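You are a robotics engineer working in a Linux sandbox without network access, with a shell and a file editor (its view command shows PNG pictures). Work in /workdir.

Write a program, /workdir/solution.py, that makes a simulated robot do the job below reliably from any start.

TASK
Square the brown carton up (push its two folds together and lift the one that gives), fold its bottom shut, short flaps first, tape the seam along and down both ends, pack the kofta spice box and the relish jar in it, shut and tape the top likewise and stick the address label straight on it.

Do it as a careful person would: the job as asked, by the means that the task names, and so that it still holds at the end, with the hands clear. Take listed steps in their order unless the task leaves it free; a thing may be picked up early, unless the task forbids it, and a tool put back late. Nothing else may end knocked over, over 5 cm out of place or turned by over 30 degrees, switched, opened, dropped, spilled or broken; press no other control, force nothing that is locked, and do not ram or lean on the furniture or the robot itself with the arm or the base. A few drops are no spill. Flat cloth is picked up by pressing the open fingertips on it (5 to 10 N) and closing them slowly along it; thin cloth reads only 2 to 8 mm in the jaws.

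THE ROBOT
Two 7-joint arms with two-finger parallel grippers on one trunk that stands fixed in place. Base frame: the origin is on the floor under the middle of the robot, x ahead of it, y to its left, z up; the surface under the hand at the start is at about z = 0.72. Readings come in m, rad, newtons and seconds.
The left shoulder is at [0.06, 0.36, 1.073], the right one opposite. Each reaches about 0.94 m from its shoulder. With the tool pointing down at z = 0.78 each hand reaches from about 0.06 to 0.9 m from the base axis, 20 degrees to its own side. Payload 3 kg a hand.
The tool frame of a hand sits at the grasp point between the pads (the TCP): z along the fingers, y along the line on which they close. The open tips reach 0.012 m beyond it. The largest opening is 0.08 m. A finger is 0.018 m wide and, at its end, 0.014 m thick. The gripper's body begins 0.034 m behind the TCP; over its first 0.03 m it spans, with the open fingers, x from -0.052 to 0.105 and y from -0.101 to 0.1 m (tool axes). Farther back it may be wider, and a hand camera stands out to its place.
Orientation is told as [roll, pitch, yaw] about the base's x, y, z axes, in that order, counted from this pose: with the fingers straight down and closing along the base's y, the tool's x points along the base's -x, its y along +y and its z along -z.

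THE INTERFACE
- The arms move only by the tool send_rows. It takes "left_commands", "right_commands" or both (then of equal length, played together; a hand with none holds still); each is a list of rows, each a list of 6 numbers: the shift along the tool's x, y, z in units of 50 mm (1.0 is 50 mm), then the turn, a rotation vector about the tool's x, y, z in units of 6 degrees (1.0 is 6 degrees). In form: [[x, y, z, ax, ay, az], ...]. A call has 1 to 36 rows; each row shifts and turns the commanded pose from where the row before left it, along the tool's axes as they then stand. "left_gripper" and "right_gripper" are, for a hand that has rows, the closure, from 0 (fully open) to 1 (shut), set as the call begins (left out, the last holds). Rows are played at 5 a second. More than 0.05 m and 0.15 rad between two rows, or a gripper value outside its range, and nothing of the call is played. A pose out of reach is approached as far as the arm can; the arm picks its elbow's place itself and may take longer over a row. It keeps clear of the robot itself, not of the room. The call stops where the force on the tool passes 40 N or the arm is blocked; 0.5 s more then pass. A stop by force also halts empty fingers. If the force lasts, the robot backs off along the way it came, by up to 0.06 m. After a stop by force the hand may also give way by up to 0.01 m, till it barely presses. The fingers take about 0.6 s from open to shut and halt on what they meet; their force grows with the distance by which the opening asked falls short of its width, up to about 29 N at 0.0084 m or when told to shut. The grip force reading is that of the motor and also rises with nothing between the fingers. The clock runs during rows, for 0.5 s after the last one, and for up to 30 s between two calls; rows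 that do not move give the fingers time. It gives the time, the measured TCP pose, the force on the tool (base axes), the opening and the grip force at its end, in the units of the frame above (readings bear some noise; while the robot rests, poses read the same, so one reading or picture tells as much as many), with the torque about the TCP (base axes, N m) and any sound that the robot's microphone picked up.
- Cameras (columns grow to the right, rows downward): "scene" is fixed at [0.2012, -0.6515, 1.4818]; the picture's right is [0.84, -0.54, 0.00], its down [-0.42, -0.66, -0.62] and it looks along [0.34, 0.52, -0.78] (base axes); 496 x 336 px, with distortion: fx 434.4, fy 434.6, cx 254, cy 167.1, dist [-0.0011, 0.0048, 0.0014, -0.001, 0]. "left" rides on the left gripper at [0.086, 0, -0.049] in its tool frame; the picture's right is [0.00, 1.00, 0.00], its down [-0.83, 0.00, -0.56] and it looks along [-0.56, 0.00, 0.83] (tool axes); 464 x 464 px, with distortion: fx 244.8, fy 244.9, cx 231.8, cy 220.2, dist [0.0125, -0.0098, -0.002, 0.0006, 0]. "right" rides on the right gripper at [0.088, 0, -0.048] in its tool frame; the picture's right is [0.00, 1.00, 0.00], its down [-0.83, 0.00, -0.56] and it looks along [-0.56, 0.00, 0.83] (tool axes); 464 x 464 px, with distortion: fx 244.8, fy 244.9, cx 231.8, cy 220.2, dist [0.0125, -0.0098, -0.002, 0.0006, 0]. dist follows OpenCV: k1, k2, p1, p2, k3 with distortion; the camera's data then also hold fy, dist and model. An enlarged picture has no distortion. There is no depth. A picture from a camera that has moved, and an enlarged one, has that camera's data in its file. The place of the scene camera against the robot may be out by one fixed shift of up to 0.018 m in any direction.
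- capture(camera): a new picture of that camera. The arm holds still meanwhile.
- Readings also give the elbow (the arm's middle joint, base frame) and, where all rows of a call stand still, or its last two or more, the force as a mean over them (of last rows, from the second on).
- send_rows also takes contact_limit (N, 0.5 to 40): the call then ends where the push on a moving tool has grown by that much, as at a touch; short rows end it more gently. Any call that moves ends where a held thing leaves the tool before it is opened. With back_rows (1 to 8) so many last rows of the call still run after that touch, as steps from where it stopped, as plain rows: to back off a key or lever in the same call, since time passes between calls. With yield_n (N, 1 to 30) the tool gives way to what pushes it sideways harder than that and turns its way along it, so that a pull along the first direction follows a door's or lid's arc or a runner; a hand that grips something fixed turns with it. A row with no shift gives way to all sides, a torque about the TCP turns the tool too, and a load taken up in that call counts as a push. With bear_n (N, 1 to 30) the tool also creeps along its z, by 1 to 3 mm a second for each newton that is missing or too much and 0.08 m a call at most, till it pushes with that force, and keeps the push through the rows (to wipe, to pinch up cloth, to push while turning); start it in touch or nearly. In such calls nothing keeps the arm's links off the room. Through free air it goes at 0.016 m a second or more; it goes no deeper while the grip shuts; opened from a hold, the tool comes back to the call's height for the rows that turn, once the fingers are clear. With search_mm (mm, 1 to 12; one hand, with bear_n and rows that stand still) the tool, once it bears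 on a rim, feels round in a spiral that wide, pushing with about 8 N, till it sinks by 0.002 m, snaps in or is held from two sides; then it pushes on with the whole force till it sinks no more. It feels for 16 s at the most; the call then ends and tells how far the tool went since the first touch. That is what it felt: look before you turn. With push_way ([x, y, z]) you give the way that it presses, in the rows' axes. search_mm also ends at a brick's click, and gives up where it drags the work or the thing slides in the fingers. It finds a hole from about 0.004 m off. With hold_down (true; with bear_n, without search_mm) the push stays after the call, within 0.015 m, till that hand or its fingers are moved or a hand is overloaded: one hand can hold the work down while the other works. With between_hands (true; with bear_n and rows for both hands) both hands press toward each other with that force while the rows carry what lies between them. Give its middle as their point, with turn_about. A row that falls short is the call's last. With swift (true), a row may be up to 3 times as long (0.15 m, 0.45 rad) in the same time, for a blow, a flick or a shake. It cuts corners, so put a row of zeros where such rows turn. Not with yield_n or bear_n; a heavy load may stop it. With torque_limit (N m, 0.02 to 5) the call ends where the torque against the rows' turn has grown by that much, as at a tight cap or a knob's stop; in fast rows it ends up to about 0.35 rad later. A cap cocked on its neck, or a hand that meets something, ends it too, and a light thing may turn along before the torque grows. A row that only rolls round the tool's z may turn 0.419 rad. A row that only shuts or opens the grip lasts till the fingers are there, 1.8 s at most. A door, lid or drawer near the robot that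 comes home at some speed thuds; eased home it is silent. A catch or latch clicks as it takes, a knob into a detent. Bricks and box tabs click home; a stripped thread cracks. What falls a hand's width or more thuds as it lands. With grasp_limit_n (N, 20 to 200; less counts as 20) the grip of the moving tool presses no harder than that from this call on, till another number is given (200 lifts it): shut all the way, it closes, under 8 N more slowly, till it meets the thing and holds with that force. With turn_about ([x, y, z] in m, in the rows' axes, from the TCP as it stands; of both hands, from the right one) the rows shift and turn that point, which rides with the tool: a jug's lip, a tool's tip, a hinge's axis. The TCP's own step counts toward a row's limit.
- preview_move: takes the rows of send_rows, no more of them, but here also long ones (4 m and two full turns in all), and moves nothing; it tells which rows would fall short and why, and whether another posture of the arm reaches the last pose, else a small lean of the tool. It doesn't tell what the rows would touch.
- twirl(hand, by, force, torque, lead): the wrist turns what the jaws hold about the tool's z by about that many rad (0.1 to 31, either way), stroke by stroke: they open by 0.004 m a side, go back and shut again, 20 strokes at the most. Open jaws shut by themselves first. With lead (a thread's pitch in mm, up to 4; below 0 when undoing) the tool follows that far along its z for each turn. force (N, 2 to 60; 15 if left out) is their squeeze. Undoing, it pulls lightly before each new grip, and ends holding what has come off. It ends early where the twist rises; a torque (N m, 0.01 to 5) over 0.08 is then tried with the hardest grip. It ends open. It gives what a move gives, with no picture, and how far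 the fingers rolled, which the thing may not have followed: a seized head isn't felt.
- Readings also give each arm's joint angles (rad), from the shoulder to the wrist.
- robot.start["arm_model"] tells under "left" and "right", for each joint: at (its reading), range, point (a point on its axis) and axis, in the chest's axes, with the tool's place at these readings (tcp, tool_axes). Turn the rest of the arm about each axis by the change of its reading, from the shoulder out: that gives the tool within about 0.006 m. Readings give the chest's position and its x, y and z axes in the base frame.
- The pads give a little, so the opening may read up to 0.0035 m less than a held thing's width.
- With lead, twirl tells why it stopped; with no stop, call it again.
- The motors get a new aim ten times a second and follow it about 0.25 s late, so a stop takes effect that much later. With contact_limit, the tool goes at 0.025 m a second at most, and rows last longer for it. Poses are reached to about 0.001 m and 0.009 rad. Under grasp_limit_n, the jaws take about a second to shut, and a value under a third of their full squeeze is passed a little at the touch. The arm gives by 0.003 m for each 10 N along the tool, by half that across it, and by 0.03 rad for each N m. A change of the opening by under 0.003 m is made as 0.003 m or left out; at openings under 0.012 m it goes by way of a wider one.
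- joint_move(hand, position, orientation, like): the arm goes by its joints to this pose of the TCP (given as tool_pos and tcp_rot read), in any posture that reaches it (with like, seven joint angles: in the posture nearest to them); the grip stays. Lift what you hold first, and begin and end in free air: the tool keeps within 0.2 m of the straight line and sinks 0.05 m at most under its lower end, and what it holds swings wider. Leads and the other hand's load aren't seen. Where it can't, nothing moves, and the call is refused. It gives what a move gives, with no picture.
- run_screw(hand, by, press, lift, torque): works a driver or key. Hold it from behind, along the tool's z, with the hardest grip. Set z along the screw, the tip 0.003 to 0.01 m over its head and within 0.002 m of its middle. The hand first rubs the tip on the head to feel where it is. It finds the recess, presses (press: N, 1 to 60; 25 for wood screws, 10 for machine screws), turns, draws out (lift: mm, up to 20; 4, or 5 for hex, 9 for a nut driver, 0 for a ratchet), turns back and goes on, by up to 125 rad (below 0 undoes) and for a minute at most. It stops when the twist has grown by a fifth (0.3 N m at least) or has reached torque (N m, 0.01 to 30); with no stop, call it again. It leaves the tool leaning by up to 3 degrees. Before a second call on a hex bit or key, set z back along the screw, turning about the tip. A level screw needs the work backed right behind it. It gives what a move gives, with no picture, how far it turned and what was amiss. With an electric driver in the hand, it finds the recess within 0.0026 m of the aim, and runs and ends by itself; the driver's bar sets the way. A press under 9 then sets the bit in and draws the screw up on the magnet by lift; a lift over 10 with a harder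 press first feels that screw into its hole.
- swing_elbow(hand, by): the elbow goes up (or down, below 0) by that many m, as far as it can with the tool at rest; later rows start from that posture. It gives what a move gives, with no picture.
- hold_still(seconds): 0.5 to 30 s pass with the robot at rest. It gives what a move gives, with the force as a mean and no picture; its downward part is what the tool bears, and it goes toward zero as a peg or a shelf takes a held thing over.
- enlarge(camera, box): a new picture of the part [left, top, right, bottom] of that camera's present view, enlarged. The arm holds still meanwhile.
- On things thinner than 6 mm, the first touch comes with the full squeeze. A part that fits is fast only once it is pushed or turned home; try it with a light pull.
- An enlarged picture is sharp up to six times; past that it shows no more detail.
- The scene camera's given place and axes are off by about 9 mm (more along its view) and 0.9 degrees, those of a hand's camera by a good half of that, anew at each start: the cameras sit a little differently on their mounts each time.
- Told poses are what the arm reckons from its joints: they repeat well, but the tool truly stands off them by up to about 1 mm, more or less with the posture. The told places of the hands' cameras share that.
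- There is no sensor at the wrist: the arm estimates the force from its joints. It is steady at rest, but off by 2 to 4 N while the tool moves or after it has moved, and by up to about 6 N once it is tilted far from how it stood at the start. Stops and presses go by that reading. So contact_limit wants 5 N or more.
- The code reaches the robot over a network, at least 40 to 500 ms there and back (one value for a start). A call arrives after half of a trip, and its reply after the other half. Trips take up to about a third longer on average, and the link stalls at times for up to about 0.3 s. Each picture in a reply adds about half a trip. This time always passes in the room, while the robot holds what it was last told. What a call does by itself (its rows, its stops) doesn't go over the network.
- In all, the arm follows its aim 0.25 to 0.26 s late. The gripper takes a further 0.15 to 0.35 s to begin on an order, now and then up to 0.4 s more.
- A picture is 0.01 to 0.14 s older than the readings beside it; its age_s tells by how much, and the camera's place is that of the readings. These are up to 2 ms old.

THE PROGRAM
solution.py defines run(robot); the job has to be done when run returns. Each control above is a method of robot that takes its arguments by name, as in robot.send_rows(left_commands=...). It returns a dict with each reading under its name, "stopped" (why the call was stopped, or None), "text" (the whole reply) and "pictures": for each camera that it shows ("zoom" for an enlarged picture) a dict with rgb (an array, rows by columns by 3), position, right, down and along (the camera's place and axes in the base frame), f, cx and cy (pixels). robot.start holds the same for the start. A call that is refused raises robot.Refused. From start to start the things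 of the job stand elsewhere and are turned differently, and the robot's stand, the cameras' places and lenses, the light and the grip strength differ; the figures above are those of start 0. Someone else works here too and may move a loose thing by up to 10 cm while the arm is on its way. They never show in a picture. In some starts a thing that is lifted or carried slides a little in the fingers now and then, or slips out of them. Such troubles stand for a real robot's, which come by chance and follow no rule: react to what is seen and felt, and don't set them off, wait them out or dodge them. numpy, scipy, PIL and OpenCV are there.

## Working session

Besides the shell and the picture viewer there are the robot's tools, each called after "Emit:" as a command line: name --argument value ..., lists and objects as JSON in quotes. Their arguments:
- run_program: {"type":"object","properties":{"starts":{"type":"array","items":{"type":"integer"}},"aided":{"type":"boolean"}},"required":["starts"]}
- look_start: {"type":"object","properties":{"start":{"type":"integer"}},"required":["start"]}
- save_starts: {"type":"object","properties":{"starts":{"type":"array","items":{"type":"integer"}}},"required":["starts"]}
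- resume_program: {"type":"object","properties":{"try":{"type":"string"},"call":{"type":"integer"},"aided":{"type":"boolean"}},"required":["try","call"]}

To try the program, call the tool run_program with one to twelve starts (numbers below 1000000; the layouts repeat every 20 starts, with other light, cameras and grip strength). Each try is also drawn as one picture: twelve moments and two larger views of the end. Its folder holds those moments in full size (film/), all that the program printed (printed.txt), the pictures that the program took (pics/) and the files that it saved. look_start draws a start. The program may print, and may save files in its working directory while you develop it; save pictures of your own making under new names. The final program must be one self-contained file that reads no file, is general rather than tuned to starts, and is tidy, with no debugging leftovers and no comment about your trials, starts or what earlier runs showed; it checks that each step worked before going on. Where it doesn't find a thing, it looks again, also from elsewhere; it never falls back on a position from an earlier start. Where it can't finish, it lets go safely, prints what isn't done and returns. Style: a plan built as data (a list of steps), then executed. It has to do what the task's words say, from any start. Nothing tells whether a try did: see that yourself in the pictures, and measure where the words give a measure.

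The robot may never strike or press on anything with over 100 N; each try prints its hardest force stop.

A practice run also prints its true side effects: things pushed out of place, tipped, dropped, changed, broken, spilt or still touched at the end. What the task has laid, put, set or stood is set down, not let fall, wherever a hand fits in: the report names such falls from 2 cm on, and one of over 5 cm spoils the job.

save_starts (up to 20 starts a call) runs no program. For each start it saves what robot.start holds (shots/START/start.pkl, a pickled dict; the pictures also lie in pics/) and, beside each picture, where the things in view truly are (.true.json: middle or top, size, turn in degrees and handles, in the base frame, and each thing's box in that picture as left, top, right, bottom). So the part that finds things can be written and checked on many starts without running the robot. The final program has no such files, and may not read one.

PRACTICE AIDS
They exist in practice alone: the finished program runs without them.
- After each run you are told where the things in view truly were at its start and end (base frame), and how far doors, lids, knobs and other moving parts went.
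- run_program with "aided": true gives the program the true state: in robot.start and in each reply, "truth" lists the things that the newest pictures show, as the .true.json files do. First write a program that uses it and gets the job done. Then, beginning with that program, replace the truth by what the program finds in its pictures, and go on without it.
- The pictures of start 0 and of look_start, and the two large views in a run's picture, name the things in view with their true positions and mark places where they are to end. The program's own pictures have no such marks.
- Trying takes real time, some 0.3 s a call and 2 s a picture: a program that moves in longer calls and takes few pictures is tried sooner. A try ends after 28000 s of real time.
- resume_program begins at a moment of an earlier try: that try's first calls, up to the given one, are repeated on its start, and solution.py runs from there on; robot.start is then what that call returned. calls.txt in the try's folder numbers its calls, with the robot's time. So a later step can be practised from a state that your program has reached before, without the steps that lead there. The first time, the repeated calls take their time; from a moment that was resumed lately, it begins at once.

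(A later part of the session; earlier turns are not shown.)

```bash
cd /workdir; ls dev dev/src; wc -l dev/src/* dev/*.py
```

```text
dev:
base.py
c2.py
coll.py
e1.py
e10.py
e11.py
e12.py
e13.py
e14.py
e15.py
e16.py
e17.py
e18.py
e19.py
e2.py
e20.py
e21.py
e22.py
e23.py
e24.py
e25.py
e26.py
e27.py
e28.py
e29.py
e3.py
e30.py
e31.py
e32.py
e33.py
e34.py
e35.py
e36.py
e37.py
e38.py
e39.py
e4.py
e40.py
e41.py
e42.py
e43.py
e44.py
e45.py
e5.py
e6.py
e7.py
e8.py
e9.py
ext.py
k1.py
k10.py
k2.py
k3.py
k4.py
k5.py
k6.py
k7.py
k8.py
k9.py
kin.py
lay.py
lib.py
mont.py
o2.py
ortho.py
src
t1.py
v1.py
v2.py

dev/src:
a_geom.py
c_view.py
d_things.py
   176 dev/src/a_geom.py
   223 dev/src/c_view.py
   181 dev/src/d_things.py
   223 dev/base.py
    12 dev/c2.py
    38 dev/coll.py
    13 dev/e1.py
     3 dev/e10.py
    20 dev/e11.py
     8 dev/e12.py
    17 dev/e13.py
    11 dev/e14.py
    14 dev/e15.py
    19 dev/e16.py
    15 dev/e17.py
    20 dev/e18.py
    29 dev/e19.py
    22 dev/e2.py
    21 dev/e20.py
    30 dev/e21.py
    14 dev/e22.py
    20 dev/e23.py
    24 dev/e24.py
    23 dev/e25.py
    22 dev/e26.py
    23 dev/e27.py
    28 dev/e28.py
    27 dev/e29.py
    18 dev/e3.py
    28 dev/e30.py
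    27 dev/e31.py
    28 dev/e32.py
    12 dev/e33.py
    28 dev/e34.py
    12 dev/e35.py
    34 dev/e36.py
    29 dev/e37.py
    27 dev/e38.py
    21 dev/e39.py
    19 dev/e4.py
     7 dev/e40.py
    20 dev/e41.py
    15 dev/e42.py
    21 dev/e43.py
    18 dev/e44.py
    22 dev/e45.py
    23 dev/e5.py
    18 dev/e6.py
    19 dev/e7.py
     8 dev/e8.py
     2 dev/e9.py
    55 dev/ext.py
     9 dev/k1.py
    21 dev/k10.py
    15 dev/k2.py
    32 dev/k3.py
     5 dev/k4.py
    21 dev/k5.py
    17 dev/k6.py
    35 dev/k7.py
    25 dev/k8.py
    20 dev/k9.py
    48 dev/kin.py
    15 dev/lay.py
    23 dev/lib.py
     9 dev/mont.py
    28 dev/o2.py
    15 dev/ortho.py
     9 dev/t1.py
    20 dev/v1.py
    17 dev/v2.py
  2171 total
```

```bash
cd /workdir; cat dev/src/a_geom.py dev/src/c_view.py
```

```text
"""Erect a flat carton, tape its bottom, pack it, tape its top and label it, with two arms.

The hand cameras find everything; the job is the list PLAN at the end of this file.
Lengths are in metres, angles in degrees, all in the base frame.
"""
from typing import Callable, NamedTuple

import cv2
import numpy as np
from scipy.ndimage import gaussian_filter1d, map_coordinates
from scipy.optimize import least_squares
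from scipy.spatial.transform import Rotation

# ---------------------------------------------------------------- dimensions

TABLE = 0.72
LENGTH, WIDTH, HEIGHT, FLAP, CARD = 0.22, 0.15, 0.101, 0.076, 0.0035   # carton, inside
SIDE, END = WIDTH / 2 + CARD, LENGTH / 2 + CARD          # outer faces, from the middle
SIDE_HINGE, END_HINGE = SIDE - CARD / 2, END - CARD / 2
SHORT_DROP = 0.004                                       # short flaps hinge lower than long ones
RIM_INVERTED = TABLE + FLAP + HEIGHT                     # upper hinges when it stands on its flaps
RIM_UPRIGHT = TABLE + HEIGHT + 0.0015
FLOOR = 0.0075                                           # two layers of flap
JAR_RADIUS, JAR_HEIGHT = 0.026, 0.064
BOX_SIZE = np.array([0.085, 0.045, 0.040])
LABEL_LENGTH, LABEL_WIDTH, LABEL_Z = 0.114, 0.076, TABLE + 0.075
TIP = 0.012                                              # fingertips beyond the TCP
SHOULDER = {"left": np.array([0.06, 0.36, 1.073]), "right": np.array([0.06, -0.36, 1.073])}
HANDS = ("left", "right")


class Trouble(Exception):
    """Something did not go as planned."""


# ---------------------------------------------------------------- geometry

X, Y, Z = np.eye(3)
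FINGERS_DOWN = np.diag([-1.0, 1.0, -1.0])


def vec(*values):
    return np.array(values, float)


def unit(v):
    return v / np.linalg.norm(v)


def sin(angle):
    return np.sin(np.radians(angle))


def cos(angle):
    return np.cos(np.radians(angle))


def turn(axis, angle):
    return Rotation.from_rotvec(unit(axis) * np.radians(angle)).as_matrix()


def heading(yaw):
    return vec(cos(yaw), sin(yaw), 0)


def yaw_of(way):
    return np.degrees(np.arctan2(way[1], way[0]))


def wrap(angle, period=360):
    return (angle + period / 2) % period - period / 2


class Pose(NamedTuple):
    """Place and axes of a tool."""
    p: np.ndarray
    R: np.ndarray

    def moved(self, shift):
        return Pose(self.p + shift, self.R)

    def raised(self, rise):
        return self.moved(Z * rise)

    def at_height(self, z):
        return self.raised(z - self.p[2])


class Place(NamedTuple):
    """Where a thing stands on the table; `along` is its long axis."""
    x: float
    y: float
    yaw: float = 0.0

    @property
    def along(self):
        return heading(self.yaw)

    @property
    def across(self):
        return heading(self.yaw + 90)

    @property
    def axes(self):
        return np.column_stack([self.along, self.across, Z])

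    def at(self, along=0.0, across=0.0, z=TABLE):
        return vec(self.x, self.y, z) + self.along * along + self.across * across

    def shifted(self, along, across=0.0, yaw=0.0):
        return Place(*self.at(along, across)[:2], self.yaw + yaw)

    def distance(self, other):
        return np.hypot(self.x - other.x, self.y - other.y)


def hand_axes(camera_way, lean_way=None, lean=0.0):
    """Tool axes: fingers down and the camera towards camera_way, then leaned towards lean_way."""
    upright = np.column_stack([camera_way, np.cross(-Z, camera_way), -Z])
    return turn(np.cross(Z, camera_way if lean_way is None else lean_way), lean) @ upright


def tip_at(point, R):
    """The pose that has the middle of the fingertips' end face at the point."""
    return Pose(point - R[:, 2] * TIP, R)


def touching(point, normal, R):
    """The pose in which the leading edge of the shut fingertips touches a surface at the point."""
    lead = np.clip(8 * (R.T @ -normal)[:2], -1, 1) * (0.009, 0.014)
    return Pose(point - R @ vec(*lead, TIP), R)


def flap_ways(out, angle):
    """Direction from the hinge to the edge, and the outer normal, of a flap folded in by the angle."""
    return Z * cos(angle) - out * sin(angle), out * cos(angle) + Z * sin(angle)


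class Block(NamedTuple):
    """A box in space."""
    centre: np.ndarray
    axes: np.ndarray
    half: np.ndarray

    @classmethod
    def spanning(cls, origin, axes, *ranges):
        low, high = np.array(ranges, float).T
        return cls(origin + axes @ (low + high) / 2, axes, (high - low) / 2)

    @classmethod
    def standing(cls, place, *ranges):
        return cls.spanning(place.at(), place.axes, *ranges)

    def distance(self, points):
        beyond = np.abs((points - self.centre) @ self.axes) - self.half
        return np.linalg.norm(np.maximum(beyond, 0), axis=-1) + np.minimum(beyond.max(-1), 0)

    def points(self, spacing=0.016):
        lines = [np.linspace(-h, h, int(np.ceil(2 * h / spacing)) + 1) for h in self.half]
        grid = np.stack(np.meshgrid(*lines), -1).reshape(-1, 3)
        return self.centre + grid[np.isclose(np.abs(grid), self.half).any(1)] @ self.axes.T

    def faces(self):
        u, v, w = (self.axes * self.half).T
        return [quad(self.centre + s * c - a - b, 2 * a, 2 * b)
                for a, b, c in ((u, v, w), (v, w, u), (w, u, v)) for s in (-1, 1)]


def quad(corner, one, other):
    return np.array([corner, corner + one, corner + one + other, corner + other])


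def disc(centre, radius, corners=20):
    angles = np.arange(corners) * 360 / corners
    return centre + radius * np.column_stack([cos(angles), sin(angles), 0 * angles])


# ---------------------------------------------------------------- pictures

class View:
    """An undistorted hand-camera picture, with colours relative to the table's grey."""

    def __init__(self, picture, mount, grey=None):
        self.focal = vec(picture["f"], picture.get("fy", picture["f"]))
        self.middle = vec(picture["cx"], picture["cy"])
        lens = np.array([[self.focal[0], 0, self.middle[0]], [0, self.focal[1], self.middle[1]], [0, 0, 1]])
        rgb = cv2.undistort(np.ascontiguousarray(picture["rgb"]), lens, np.asarray(picture.get("dist", np.zeros(5))))
        self.size = vec(*rgb.shape[1::-1])
        self.told_place = np.asarray(picture["position"], float)
        self.told_axes = np.column_stack([picture["right"], picture["down"], picture["along"]])
        self.mount = mount
        self.grey = self.commonest_grey(rgb) if grey is None else grey
        self.rgb = rgb.astype(np.float32) / self.grey.astype(np.float32)
        r, g, b = np.moveaxis(cv2.GaussianBlur(self.rgb, (0, 0), 0.9) + 0.02, -1, 0)
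        self.redness, self.yellowness, self.light = np.log(r / g), np.log(g / b), (r + g + b) / 3
        self.free = np.ones(r.shape, bool)          # not hidden by the hand or anything in it

    @staticmethod
    def commonest_grey(rgb):
        pixels = cv2.blur(rgb, (5, 5))[:290:3, ::3].reshape(-1, 3).astype(float) + 1
        pixels = pixels[(np.ptp(pixels, axis=1) < 0.26 * pixels.max(1)) & (pixels[:, 0] < 1.1 * pixels[:, 2])]
        grey = np.median(pixels, axis=0)
        return np.median(pixels[np.abs(pixels / grey - 1).max(1) < 0.25], axis=0)

    def camera(self, mount=None):
        mount = self.mount if mount is None else mount
        return self.told_place + self.told_axes @ mount[:3], self.told_axes @ Rotation.from_rotvec(mount[3:]).as_matrix()

    def project(self, points, mount=None):
        place, axes = self.camera(mount)
        local = (points - place) @ axes
        return self.middle + self.focal * local[..., :2] / np.maximum(local[..., 2:], 0.01)

    def silhouette(self, faces, grow=0):
        mask = np.zeros(self.light.shape, np.uint8)
        for face in faces:
            cv2.fillConvexPoly(mask, np.rint(self.project(face) * 16).astype(np.int32), 1, shift=4)
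        if grow:
            mask = (cv2.dilate if grow > 0 else cv2.erode)(mask, np.ones((2 * abs(grow) + 1,) * 2, np.uint8))
        return mask > 0

    def hide(self, blocks):
        self.free &= ~self.silhouette([face for block in blocks for face in block.faces()], 3)

    def sample(self, image, points):
        """The image's values at points in space; NaN where the view doesn't show them."""
        pixels = np.clip(self.project(points), -9, 9999).astype(np.float32)
        shown = np.where(self.free, image, np.nan).astype(np.float32)
        return cv2.remap(shown, pixels[..., 0], pixels[..., 1], cv2.INTER_LINEAR, borderValue=np.nan)

    def share(self, mask, faces):
        """The part of the faces' picture that the mask covers."""
        region = self.silhouette(faces) & self.free
        return mask[region].mean() if region.sum() > 12 else np.nan

    @property
    def neutral(self):
        return (np.abs(self.redness) < 0.08) & (np.abs(self.yellowness) < 0.11)

    @property
    def table(self):
        return self.neutral & (self.light > 0.6) & (self.light < 1.3)

    @property
    def card(self):
        return (self.redness > 0.11) & (self.redness < 0.31) & (self.yellowness > 0.14) & (self.yellowness < 0.46)

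    @property
    def brown(self):
        return (self.redness > 0.1) & (self.redness < 0.65) & (self.yellowness > 0.12)

    @property
    def yellow(self):
        glare = (self.light > 1.4) & (self.yellowness > 0.33)
        return (self.redness > -0.05) & (self.redness < 0.55) & ((self.yellowness > 0.56) & (self.light > 0.75) | glare)

    @property
    def red(self):
        return (self.redness > 0.42) & (self.yellowness < 0.45 * self.redness)

    @property
    def white(self):
        return (self.light > 1.5) & (np.abs(self.redness) < 0.15) & (np.abs(self.yellowness) < 0.2)

    @property
    def warmth(self):
        return self.rgb[..., 0] - self.rgb[..., 2]


class Outline(NamedTuple):
    """How a thing stands out: its faces from its parameters, and (signal, inside, outside) from a view."""
    faces: Callable
    contrast: Callable


class EdgeMatch:
    """Points on an outline's silhouette, each paired with the nearest fitting edge in one view."""

    def __init__(self, view, outline, values, reach):
        self.view, self.outline = view, outline
        faces = outline.faces(values)
        covered = view.silhouette(faces)
        ends, parts, normals, first = [], [], [], 0
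        for face in faces:
            corners = view.project(face)
            for k, corner in enumerate(corners):
                step = corners[(k + 1) % len(face)] - corner
                length = np.linalg.norm(step)
                if 1.5 < length < 1500:
                    normal = vec(step[1], -step[0]) / length
                    normal *= np.sign(normal @ (corner - corners.mean(0)))
                    count = max(1, int(length / 5))
                    parts += list((np.arange(count) + 0.5) / count)
                    ends += [(first + k, first + (k + 1) % len(face))] * count
                    normals += [normal] * count
            first += len(face)
        self.ends, self.parts = np.array(ends, int).reshape(-1, 2), np.array(parts)[:, None]
        self.normals = np.array(normals).reshape(-1, 2)
        self.targets = view.project(self.points(faces))
        self.keep((self.targets > 4).all(1) & (self.targets < view.size - 5).all(1))
        self.keep(~self.look(covered, vec(1.8))[:, 0] & ~self.look(covered, vec(4))[:, 0]
                  & self.look(view.free, vec(-3, 3)).all(1))
        self.expected = len(self.parts)

        signal, inside, outside = outline.contrast(view)
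        steps = np.arange(-reach - 1, reach + 1.1, 0.5)
        fall = -gaussian_filter1d(self.look(signal, steps), 1.6, axis=1, order=1, mode="nearest")
        fits = self.look(inside & view.free, steps - 2.5) & self.look(outside & view.free, steps + 2.5)
        fits &= (fall > np.roll(fall, 1, 1)) & (fall >= np.roll(fall, -1, 1)) & (np.abs(steps) <= reach) & (fall > 0.008)
        best = np.clip(np.argmax(fits * fall / (1 + np.abs(steps) / reach), axis=1), 1, len(steps) - 2)
        before, peak, after = (fall[np.arange(len(best)), best + k] for k in (-1, 0, 1))
        offsets = steps[best] + 0.25 * (after - before) / np.maximum(2 * peak - before - after, 1e-9)
        self.targets = self.targets + self.normals * offsets[:, None]
        self.keep(fits.any(1))

    def keep(self, chosen):
        self.ends, self.parts, self.normals, self.targets = (
            a[chosen] for a in (self.ends, self.parts, self.normals, self.targets))

    def look(self, image, steps):
        pixels = self.targets[:, None] + self.normals[:, None] * steps[None, :, None]
        return map_coordinates(image, [pixels[..., 1], pixels[..., 0]], order=int(image.dtype != bool), mode="nearest")

    def points(self, faces):
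        corners = np.concatenate(faces)
        return corners[self.ends[:, 0]] * (1 - self.parts) + corners[self.ends[:, 1]] * self.parts

    def misses(self, faces, mount=None):
        return ((self.view.project(self.points(faces), mount) - self.targets) * self.normals).sum(1)


def fit_outline(views, outline, guess, spread, reaches=(12, 7, 4, 2.5, 2.5)):
    """Parameters that lay the outline on the views' edges, and the part of it that found its edge."""
    guess, spread = np.asarray(guess, float), np.asarray(spread, float)
    steps = np.zeros(len(guess))
    for reach in reaches:
        matches = [EdgeMatch(view, outline, guess + steps * spread, reach) for view in views]

        def misses(s):
            faces = outline.faces(guess + s * spread)
            return np.concatenate([match.misses(faces) for match in matches] + [s])
        result = least_squares(misses, steps, loss="cauchy", f_scale=reach / 4, max_nfev=8)
        steps = result.x
    found = (np.abs(result.fun[:-len(steps)]) < 1.2).sum()
    return guess + steps * spread, found / max(20, sum(match.expected for match in matches))


def fit_mount(views, things):
    """The camera's offset on its mount (shift, turn) that makes its views of the things agree."""
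    spread = np.concatenate([vec(0.005, 0.005, 0.005, 0.008, 0.008, 0.008)] + [vec(0.05, 0.05, 20)] * len(things))
    guess = np.concatenate([views[0].mount] + [place for _, place in things])
    steps = np.zeros(len(guess))
    for reach in (12, 8, 5, 3, 2.5):
        values = guess + steps * spread
        for view in views:
            view.mount = values[:6]
        matches = [[EdgeMatch(view, outline, place, reach) for view in views]
                   for (outline, _), place in zip(things, values[6:].reshape(-1, 3))]

        def misses(s):
            trial = guess + s * spread
            shapes = [outline.faces(place) for (outline, _), place in zip(things, trial[6:].reshape(-1, 3))]
            return np.concatenate([m.misses(faces, trial[:6]) for row, faces in zip(matches, shapes) for m in row] + [s])
        steps = least_squares(misses, steps, loss="cauchy", f_scale=reach / 4, max_nfev=8).x
    for view in views:
        view.mount = (guess + steps * spread)[:6]
    return views[0].mount


class Chart:
    """A grid over a level area, to lay views on."""

    def __init__(self, xs, ys, cell):
        self.cell = cell
        self.grid = np.stack(np.meshgrid(np.arange(*xs, cell), np.arange(*ys, cell), [0.0], indexing="ij"), -1)[:, :, 0]

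    def mean(self, views, colour, z):
        """How much of the colour the views show on the level z; NaN where none shows it."""
        layers = np.array([view.sample(colour(view), self.grid + Z * z) for view in views])
        count = np.isfinite(layers).sum(0)
        return np.where(count > 0, np.nansum(layers, 0) / np.maximum(count, 1), np.nan)

    def best_place(self, chart, faces, yaws, rim=0.008):
        """The place where the flat shape is best filled and least surrounded by the charted colour."""
        half = int((max(np.abs(face[:, :2]).max() for face in faces(Place(0, 0))) * 1.5 + rim) / self.cell)
        chart = np.nan_to_num(chart.astype(np.float32), nan=0.25)
        best = (-np.inf, None)
        for yaw in yaws:
            shape = np.zeros((2 * half + 1,) * 2, np.uint8)
            for face in faces(Place(0, 0, yaw)):
                cv2.fillConvexPoly(shape, np.rint((face[:, 1::-1] / self.cell + half) * 16).astype(np.int32), 1, shift=4)
            ring = cv2.dilate(shape, np.ones((3, 3), np.uint8), iterations=int(np.ceil(rim / self.cell))) - shape
            score = cv2.filter2D(chart, -1, (shape / shape.sum() - 0.7 * ring / ring.sum()).astype(np.float32),
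                                 borderType=cv2.BORDER_CONSTANT)
            top = np.unravel_index(score.argmax(), score.shape)
            if score[top] > best[0]:
                best = (score[top], Place(*self.grid[top][:2], yaw))
        return best[1], best[0]
```

```bash
cd /workdir; cat dev/src/d_things.py dev/lib.py dev/v2.py
```

```text
# ---------------------------------------------------------------- shapes of the things

OPEN, SHUT = (0, 0, 0, 0), (90, 90, 90, 90)      # flap angles: right side, far end, left side, near end
GUN_ROLLER = vec(0.1412, -0.0502, 0)             # gun axes: handle to nose, towards the blade, up when it lies
GUN_ROLL = vec(0.036, 0.009, 0)
GUN_HANDLE = ((-0.153, -0.019), (-0.0282, -0.0062), (-0.015, 0.015))
GUN_Z, ROLLER_RADIUS, ROLL_RADIUS, HUB_RADIUS, ROLL_HALF = TABLE + 0.029, 0.0123, 0.0535, 0.037, 0.025
LEAFLET_WIDTH, LEAFLET_HEIGHT, LEAFLET_LEAN = 0.42, 0.32, 35


def hand_blocks(pose, opening=0.0, whole=True):
    """The gripper, and with `whole` its camera and wrist too, as boxes."""
    gap = opening / 2
    spans = [((-0.02, 0.02), (-0.102, 0.102), (-0.105 if whole else -0.06, -0.034))]
    for s in (-1, 1):
        spans += [((-0.01, 0.01), sorted((s * gap, s * (gap + 0.015))), (-0.008, TIP)),
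                  ((-0.011, 0.011), sorted((s * (gap + 0.002), s * (gap + 0.027))), (-0.036, -0.008))]
    if whole:
        spans += [((-0.052, -0.02), (-0.017, 0.017), (-0.08, -0.045)), ((0.078, 0.115), (-0.016, 0.016), (-0.083, -0.05)),
                  ((0.02, 0.09), (-0.01, 0.01), (-0.13, -0.083)), ((-0.046, 0.046), (-0.046, 0.046), (-0.27, -0.105))]
    return [Block.spanning(pose.p, pose.R, *span) for span in spans]


def tube_faces(origin, along, across, tube, shear, lower, upper):
    """Both faces of the four walls and eight flaps; the origin is the middle of the first wall's inner face."""
    slant = WIDTH * (along * cos(shear) + across * sin(shear))
    start = origin - along * LENGTH / 2
    ring = [start, start + along * LENGTH, start + along * LENGTH + slant, start + slant, start]
    sense = np.cross(along, across)
    faces = []
    for k in range(4):
        span = ring[k + 1] - ring[k]
        way = unit(span)
        out = np.cross(way, sense)
        half = HEIGHT / 2 - SHORT_DROP * (k % 2)
        gap = way * (0.003 if k % 2 else 0.001)
        middle = ring[k] + out * CARD / 2
        for side in (-CARD / 2, CARD / 2):
            faces.append(quad(middle + out * side - tube * half, span, tube * 2 * half))
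            for end, angle in ((-tube, lower[k]), (tube, upper[k])):
                normal = out * cos(angle) + end * sin(angle)
                faces.append(quad(middle + end * half + gap + normal * side, span - 2 * gap,
                                  FLAP * (end * cos(angle) - out * sin(angle))))
    return faces


def lying_faces(values):
    """The carton on a long wall: that wall's place, then how far it is opened."""
    place = Place(*values[:3])
    shear = values[3] if len(values) > 3 else 2.0
    return tube_faces(place.at(z=TABLE + CARD), place.along, Z, place.across, shear, OPEN, OPEN)


def standing_faces(values, rim):
    """The carton with its upper hinges at `rim`: place, angle between the walls, the four upper flaps."""
    place, shear = Place(*values[:3]), values[3]
    origin = place.at(-WIDTH / 2 * cos(shear), -WIDTH / 2 * sin(shear), rim - HEIGHT / 2)
    return tube_faces(origin, place.along, place.across, Z, shear, OPEN if rim == RIM_INVERTED else SHUT, values[4:8])


def label_faces(values, z=LABEL_Z):
    place = Place(*values[:3])
    return [quad(place.at(-LABEL_LENGTH / 2, -LABEL_WIDTH / 2, z), place.along * LABEL_LENGTH, place.across * LABEL_WIDTH)]


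def leaflet_faces(values):
    place = Place(*values[:3])
    slope = place.along * sin(LEAFLET_LEAN) + Z * cos(LEAFLET_LEAN)
    return [quad(place.at(0, -LEAFLET_WIDTH / 2), place.across * LEAFLET_WIDTH, slope * LEAFLET_HEIGHT)]


def lid_faces(values):
    return [disc(vec(values[0], values[1], TABLE + JAR_HEIGHT - drop), JAR_RADIUS - inset)
            for drop, inset in ((0, 0.001), (0.006, 0), (0.012, 0))]


def gun_faces(centre, axes):
    """The gun's red parts: handle and hub."""
    hub = centre + disc(GUN_ROLL + Z * ROLL_HALF, HUB_RADIUS, 28) @ axes.T
    return Block.spanning(centre, axes, *GUN_HANDLE).faces() + [hub]


def blocks_of(name, place):
    """A thing on the table as boxes to keep clear of."""
    if name == "jar":
        return [Block.standing(place.shifted(0, 0, yaw), (-0.026, 0.026), (-0.014, 0.014), (0, JAR_HEIGHT))
                for yaw in (0, 60, 120)]
    if name == "box":
        return [Block(place.at(z=TABLE + BOX_SIZE[2] / 2), place.axes, BOX_SIZE / 2)]
    if name == "gun":
        roll = place.shifted(*GUN_ROLL[:2])
        return ([Block.standing(roll.shifted(0, 0, yaw), (-0.054, 0.054), (-0.023, 0.023), (0, 0.058)) for yaw in (0, 45, 90, 135)]
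                + [Block.standing(place, *GUN_HANDLE[:2], (0, 0.045)), Block.standing(place, (0.08, 0.155), (-0.063, -0.015), (0, 0.056))])
    if name == "label":
        return [Block.standing(place, (-0.033, 0.086), (-0.06, 0.06), (0, 0.075)),
                Block.standing(place, (-0.057, -0.033), (-0.038, 0.038), (0.06, 0.076))]
    axes = turn(place.across, LEAFLET_LEAN) @ place.axes
    return [Block.spanning(place.at(), axes, (0, 0.05), (-LEAFLET_WIDTH / 2, LEAFLET_WIDTH / 2), (0, LEAFLET_HEIGHT))]


def card_contrast(view):
    return view.warmth, view.brown, view.neutral


def pale(view):
    mask = (view.light > 1.22) & (np.abs(view.redness) < 0.13) & (np.abs(view.yellowness) < 0.22) & view.free
    return cv2.morphologyEx(mask.astype(np.uint8), cv2.MORPH_CLOSE, np.ones((25, 25), np.uint8)) > 0


def filled(mask, size):
    return cv2.morphologyEx(mask.astype(np.uint8), cv2.MORPH_CLOSE, np.ones((size, size), np.uint8)) > 0


LYING = Outline(lying_faces, card_contrast)
LABEL = Outline(label_faces, lambda v: (v.rgb.min(2), v.white, ~v.white))
LEAFLET = Outline(leaflet_faces, lambda v: (v.light, pale(v), v.table))
JAR = Outline(lid_faces, lambda v: (v.rgb[..., 1] - v.rgb[..., 2], v.yellow, ~v.yellow))
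BOX = Outline(lambda values: blocks_of("box", Place(*values))[0].faces(),
              lambda v: (v.warmth, v.brown | v.red | v.yellow, v.neutral))
GUN = Outline(lambda values: gun_faces(Place(*values).at(z=GUN_Z), Place(*values).axes),
              lambda v: (v.rgb[..., 0] - 2 * v.rgb[..., 1] + 0.8 * v.rgb[..., 2], v.red, ~v.red))


class Looks(NamedTuple):
    """How to search for a thing: its colour, the level and shape that show it, the yaws it may have."""
    outline: Outline
    colour: Callable
    z: float
    shape: Callable
    yaws: range
    least_score: float


LOOKS = {
    "flat": Looks(LYING, lambda v: v.card, TABLE + 0.008, lying_faces, range(-140, -39, 4), 0.5),
    "label": Looks(LABEL, lambda v: filled(v.white, 7), LABEL_Z, label_faces, range(-60, 61, 6), 0.5),
    "leaflet": Looks(LEAFLET, pale, TABLE + 0.01,
                     lambda p: [quad(p.at(0, -LEAFLET_WIDTH / 2), p.across * LEAFLET_WIDTH, p.along * 0.06)], range(-24, 25, 4), 0.3),
    "jar": Looks(JAR, lambda v: v.yellow, TABLE + JAR_HEIGHT - 0.003, lid_faces, range(1), 0.5),
    "box": Looks(BOX, lambda v: filled(v.yellow, 7), TABLE + BOX_SIZE[2], BOX.faces, range(0, 180, 10), 0.45),
    "gun": Looks(GUN, lambda v: v.red, TABLE + 0.05, GUN.faces, range(-90, 91, 5), 0.45),
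}


def find(name, views, xs=(0.2, 1.0), ys=(-0.9, 0.6), known=()):
    """The thing's place within the area, apart from the known (name, place) things; None if it isn't there."""
    looks = LOOKS[name]
    chart = Chart(xs, ys, 0.006 if name in ("flat", "leaflet") else 0.003)
    colour = chart.mean(views, looks.colour, looks.z)
    for other in known:
        for block in blocks_of(*other):
            colour[block.distance(chart.grid + Z * block.centre[2]) < 0.002] = 0
    for _ in range(3):
        place, score = chart.best_place(colour, looks.shape, looks.yaws)
        if score < looks.least_score:
            break
        values, found = fit_outline(views, looks.outline, place, (0.02, 0.02, 10), (7, 4, 2.5, 2.5))
        if found > 0.4:
            return Place(*values)
        colour[np.hypot(chart.grid[..., 0] - place.x, chart.grid[..., 1] - place.y) < 0.035] = 0
    return None


def find_table(views):
    """The table's front left corner, with `along` pointing away from the front edge."""
    chart = Chart((0.2, 0.8), (-0.7, 0.75), 0.004)
    grey = chart.mean(views, lambda v: v.table, TABLE)
    points, grey = chart.grid[np.isfinite(grey)], grey[np.isfinite(grey)]

    def sharpest_rise(positions, values):
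        bins = ((positions - positions.min()) / chart.cell).astype(int)
        profile = np.bincount(bins, values) / np.maximum(np.bincount(bins), 20)
        rise = gaussian_filter1d(profile, 2, order=1, mode="nearest") * (np.cumsum(profile) < 8)
        return rise.max(), positions.min() + chart.cell * (rise.argmax() + 0.5)

    (_, front), yaw = max((sharpest_rise(points @ heading(yaw), grey), yaw) for yaw in np.arange(-12, 12.1, 0.5))
    strip = np.abs(points @ heading(yaw) - front - 0.16) < 0.14
    _, left = sharpest_rise(points[strip] @ heading(yaw - 90), grey[strip])
    return Place(*(heading(yaw) * front + heading(yaw - 90) * left)[:2], yaw)

import glob,pickle,sys,time
exec(''.join(open(f).read() for f in sorted(glob.glob('/workdir/dev/src/[a-y]_*.py'))))
np.set_printoptions(precision=4, suppress=True, linewidth=200)
CAM_P=vec(0.087,0,-0.0485); CAM_R=np.column_stack([vec(0,1,0),vec(-0.8265,0,-0.563),vec(-0.563,0,0.8265)])
def mkview(p,mount=None,grey=None,opening=0.08):
    v=View(p,np.zeros(6) if mount is None else mount,grey); R=v.told_axes@CAM_R.T; v.hide(hand_blocks(Pose(v.told_place-R@CAM_P,R),opening,False)); return v
def true_place(T,name):
    n,d={'flat':('brown carton',0),'label':('address label',90),'jar':('relish jar',0),'box':('kofta spice box',0),'gun':('red tape gun',0),'leaflet':('leaflet',90)}[name]
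    if n not in T: return None
    p=Place(*T[n]['centre'][:2],T[n]['yaw']+d)
    return p.shifted(-0.0965) if name=='leaflet' else p
def err(name,p,t):
    if p is None: return f'{name}:NONE'
    if t is None: return f'{name}:?'
    d=t.axes.T@(p.at()-t.at())*1000
    return f'{name}:{d[0]:.1f},{d[1]:.1f},'+('' if name=='jar' else f'{wrap(p.yaw-t.yaw,180):.1f}')
def draw(v,faces,im=None,col=(0,255,0),sc=1):
    if im is None: im=cv2.resize(np.clip(v.rgb*120,0,255).astype(np.uint8),None,fx=sc,fy=sc,interpolation=cv2.INTER_CUBIC)
    for f in faces: cv2.polylines(im,[np.rint(((v.project(f)+.5)*sc-.5)*16).astype(np.int32)],True,col,1,cv2.LINE_AA,4)
    return im
def save(ims,cols=3,name='/tmp/m.png'):
    ims=list(ims)+[ims[0]*0]*(-len(ims)%cols)
    cv2.imwrite(name,np.vstack([np.hstack(ims[i:i+cols]) for i in range(0,len(ims),cols)])[...,::-1])
from lib import *
for k in range(10):
    t0=time.time(); d=f'../runs/052_start{k}/'; T=pickle.load(open(d+'L3.pkl','rb'))[1]
    V={}
    for h in 'LR':
        ps=[pickle.load(open(d+f'{h}{i}.pkl','rb'))[0] for i in range(4)]
        v0=mkview(ps[0]); V[h]=[v0]+[mkview(p,grey=v0.grey) for p in ps[1:]]
    allv=V['L']+V['R']
    flat=find('flat',V['R']); label=find('label',V['L'])
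    s=f"{k} raw {err('flat',flat,true_place(T,'flat'))} {err('label',label,true_place(T,'label'))}"
    for h in 'LR':
        m=fit_mount(V[h],[(LYING,flat),(LABEL,label)]); s+=f' {h}{(m*1000).round(1)}'
    print(s); s='   '; known=[]
    for n,vs in (('flat',V['R']),('flat',V['L']),('label',V['L']),('jar',V['L']),('box',V['L']),('gun',V['R']),('leaflet',allv)):
        p=find(n,vs,known=known if n=='box' else ()); s+=' '+err(n,p,true_place(T,n))
        if n=='jar' and p: known=[(n,p)]
    print(s,np.round(find_table(allv),3),f'{time.time()-t0:.0f}s')
```

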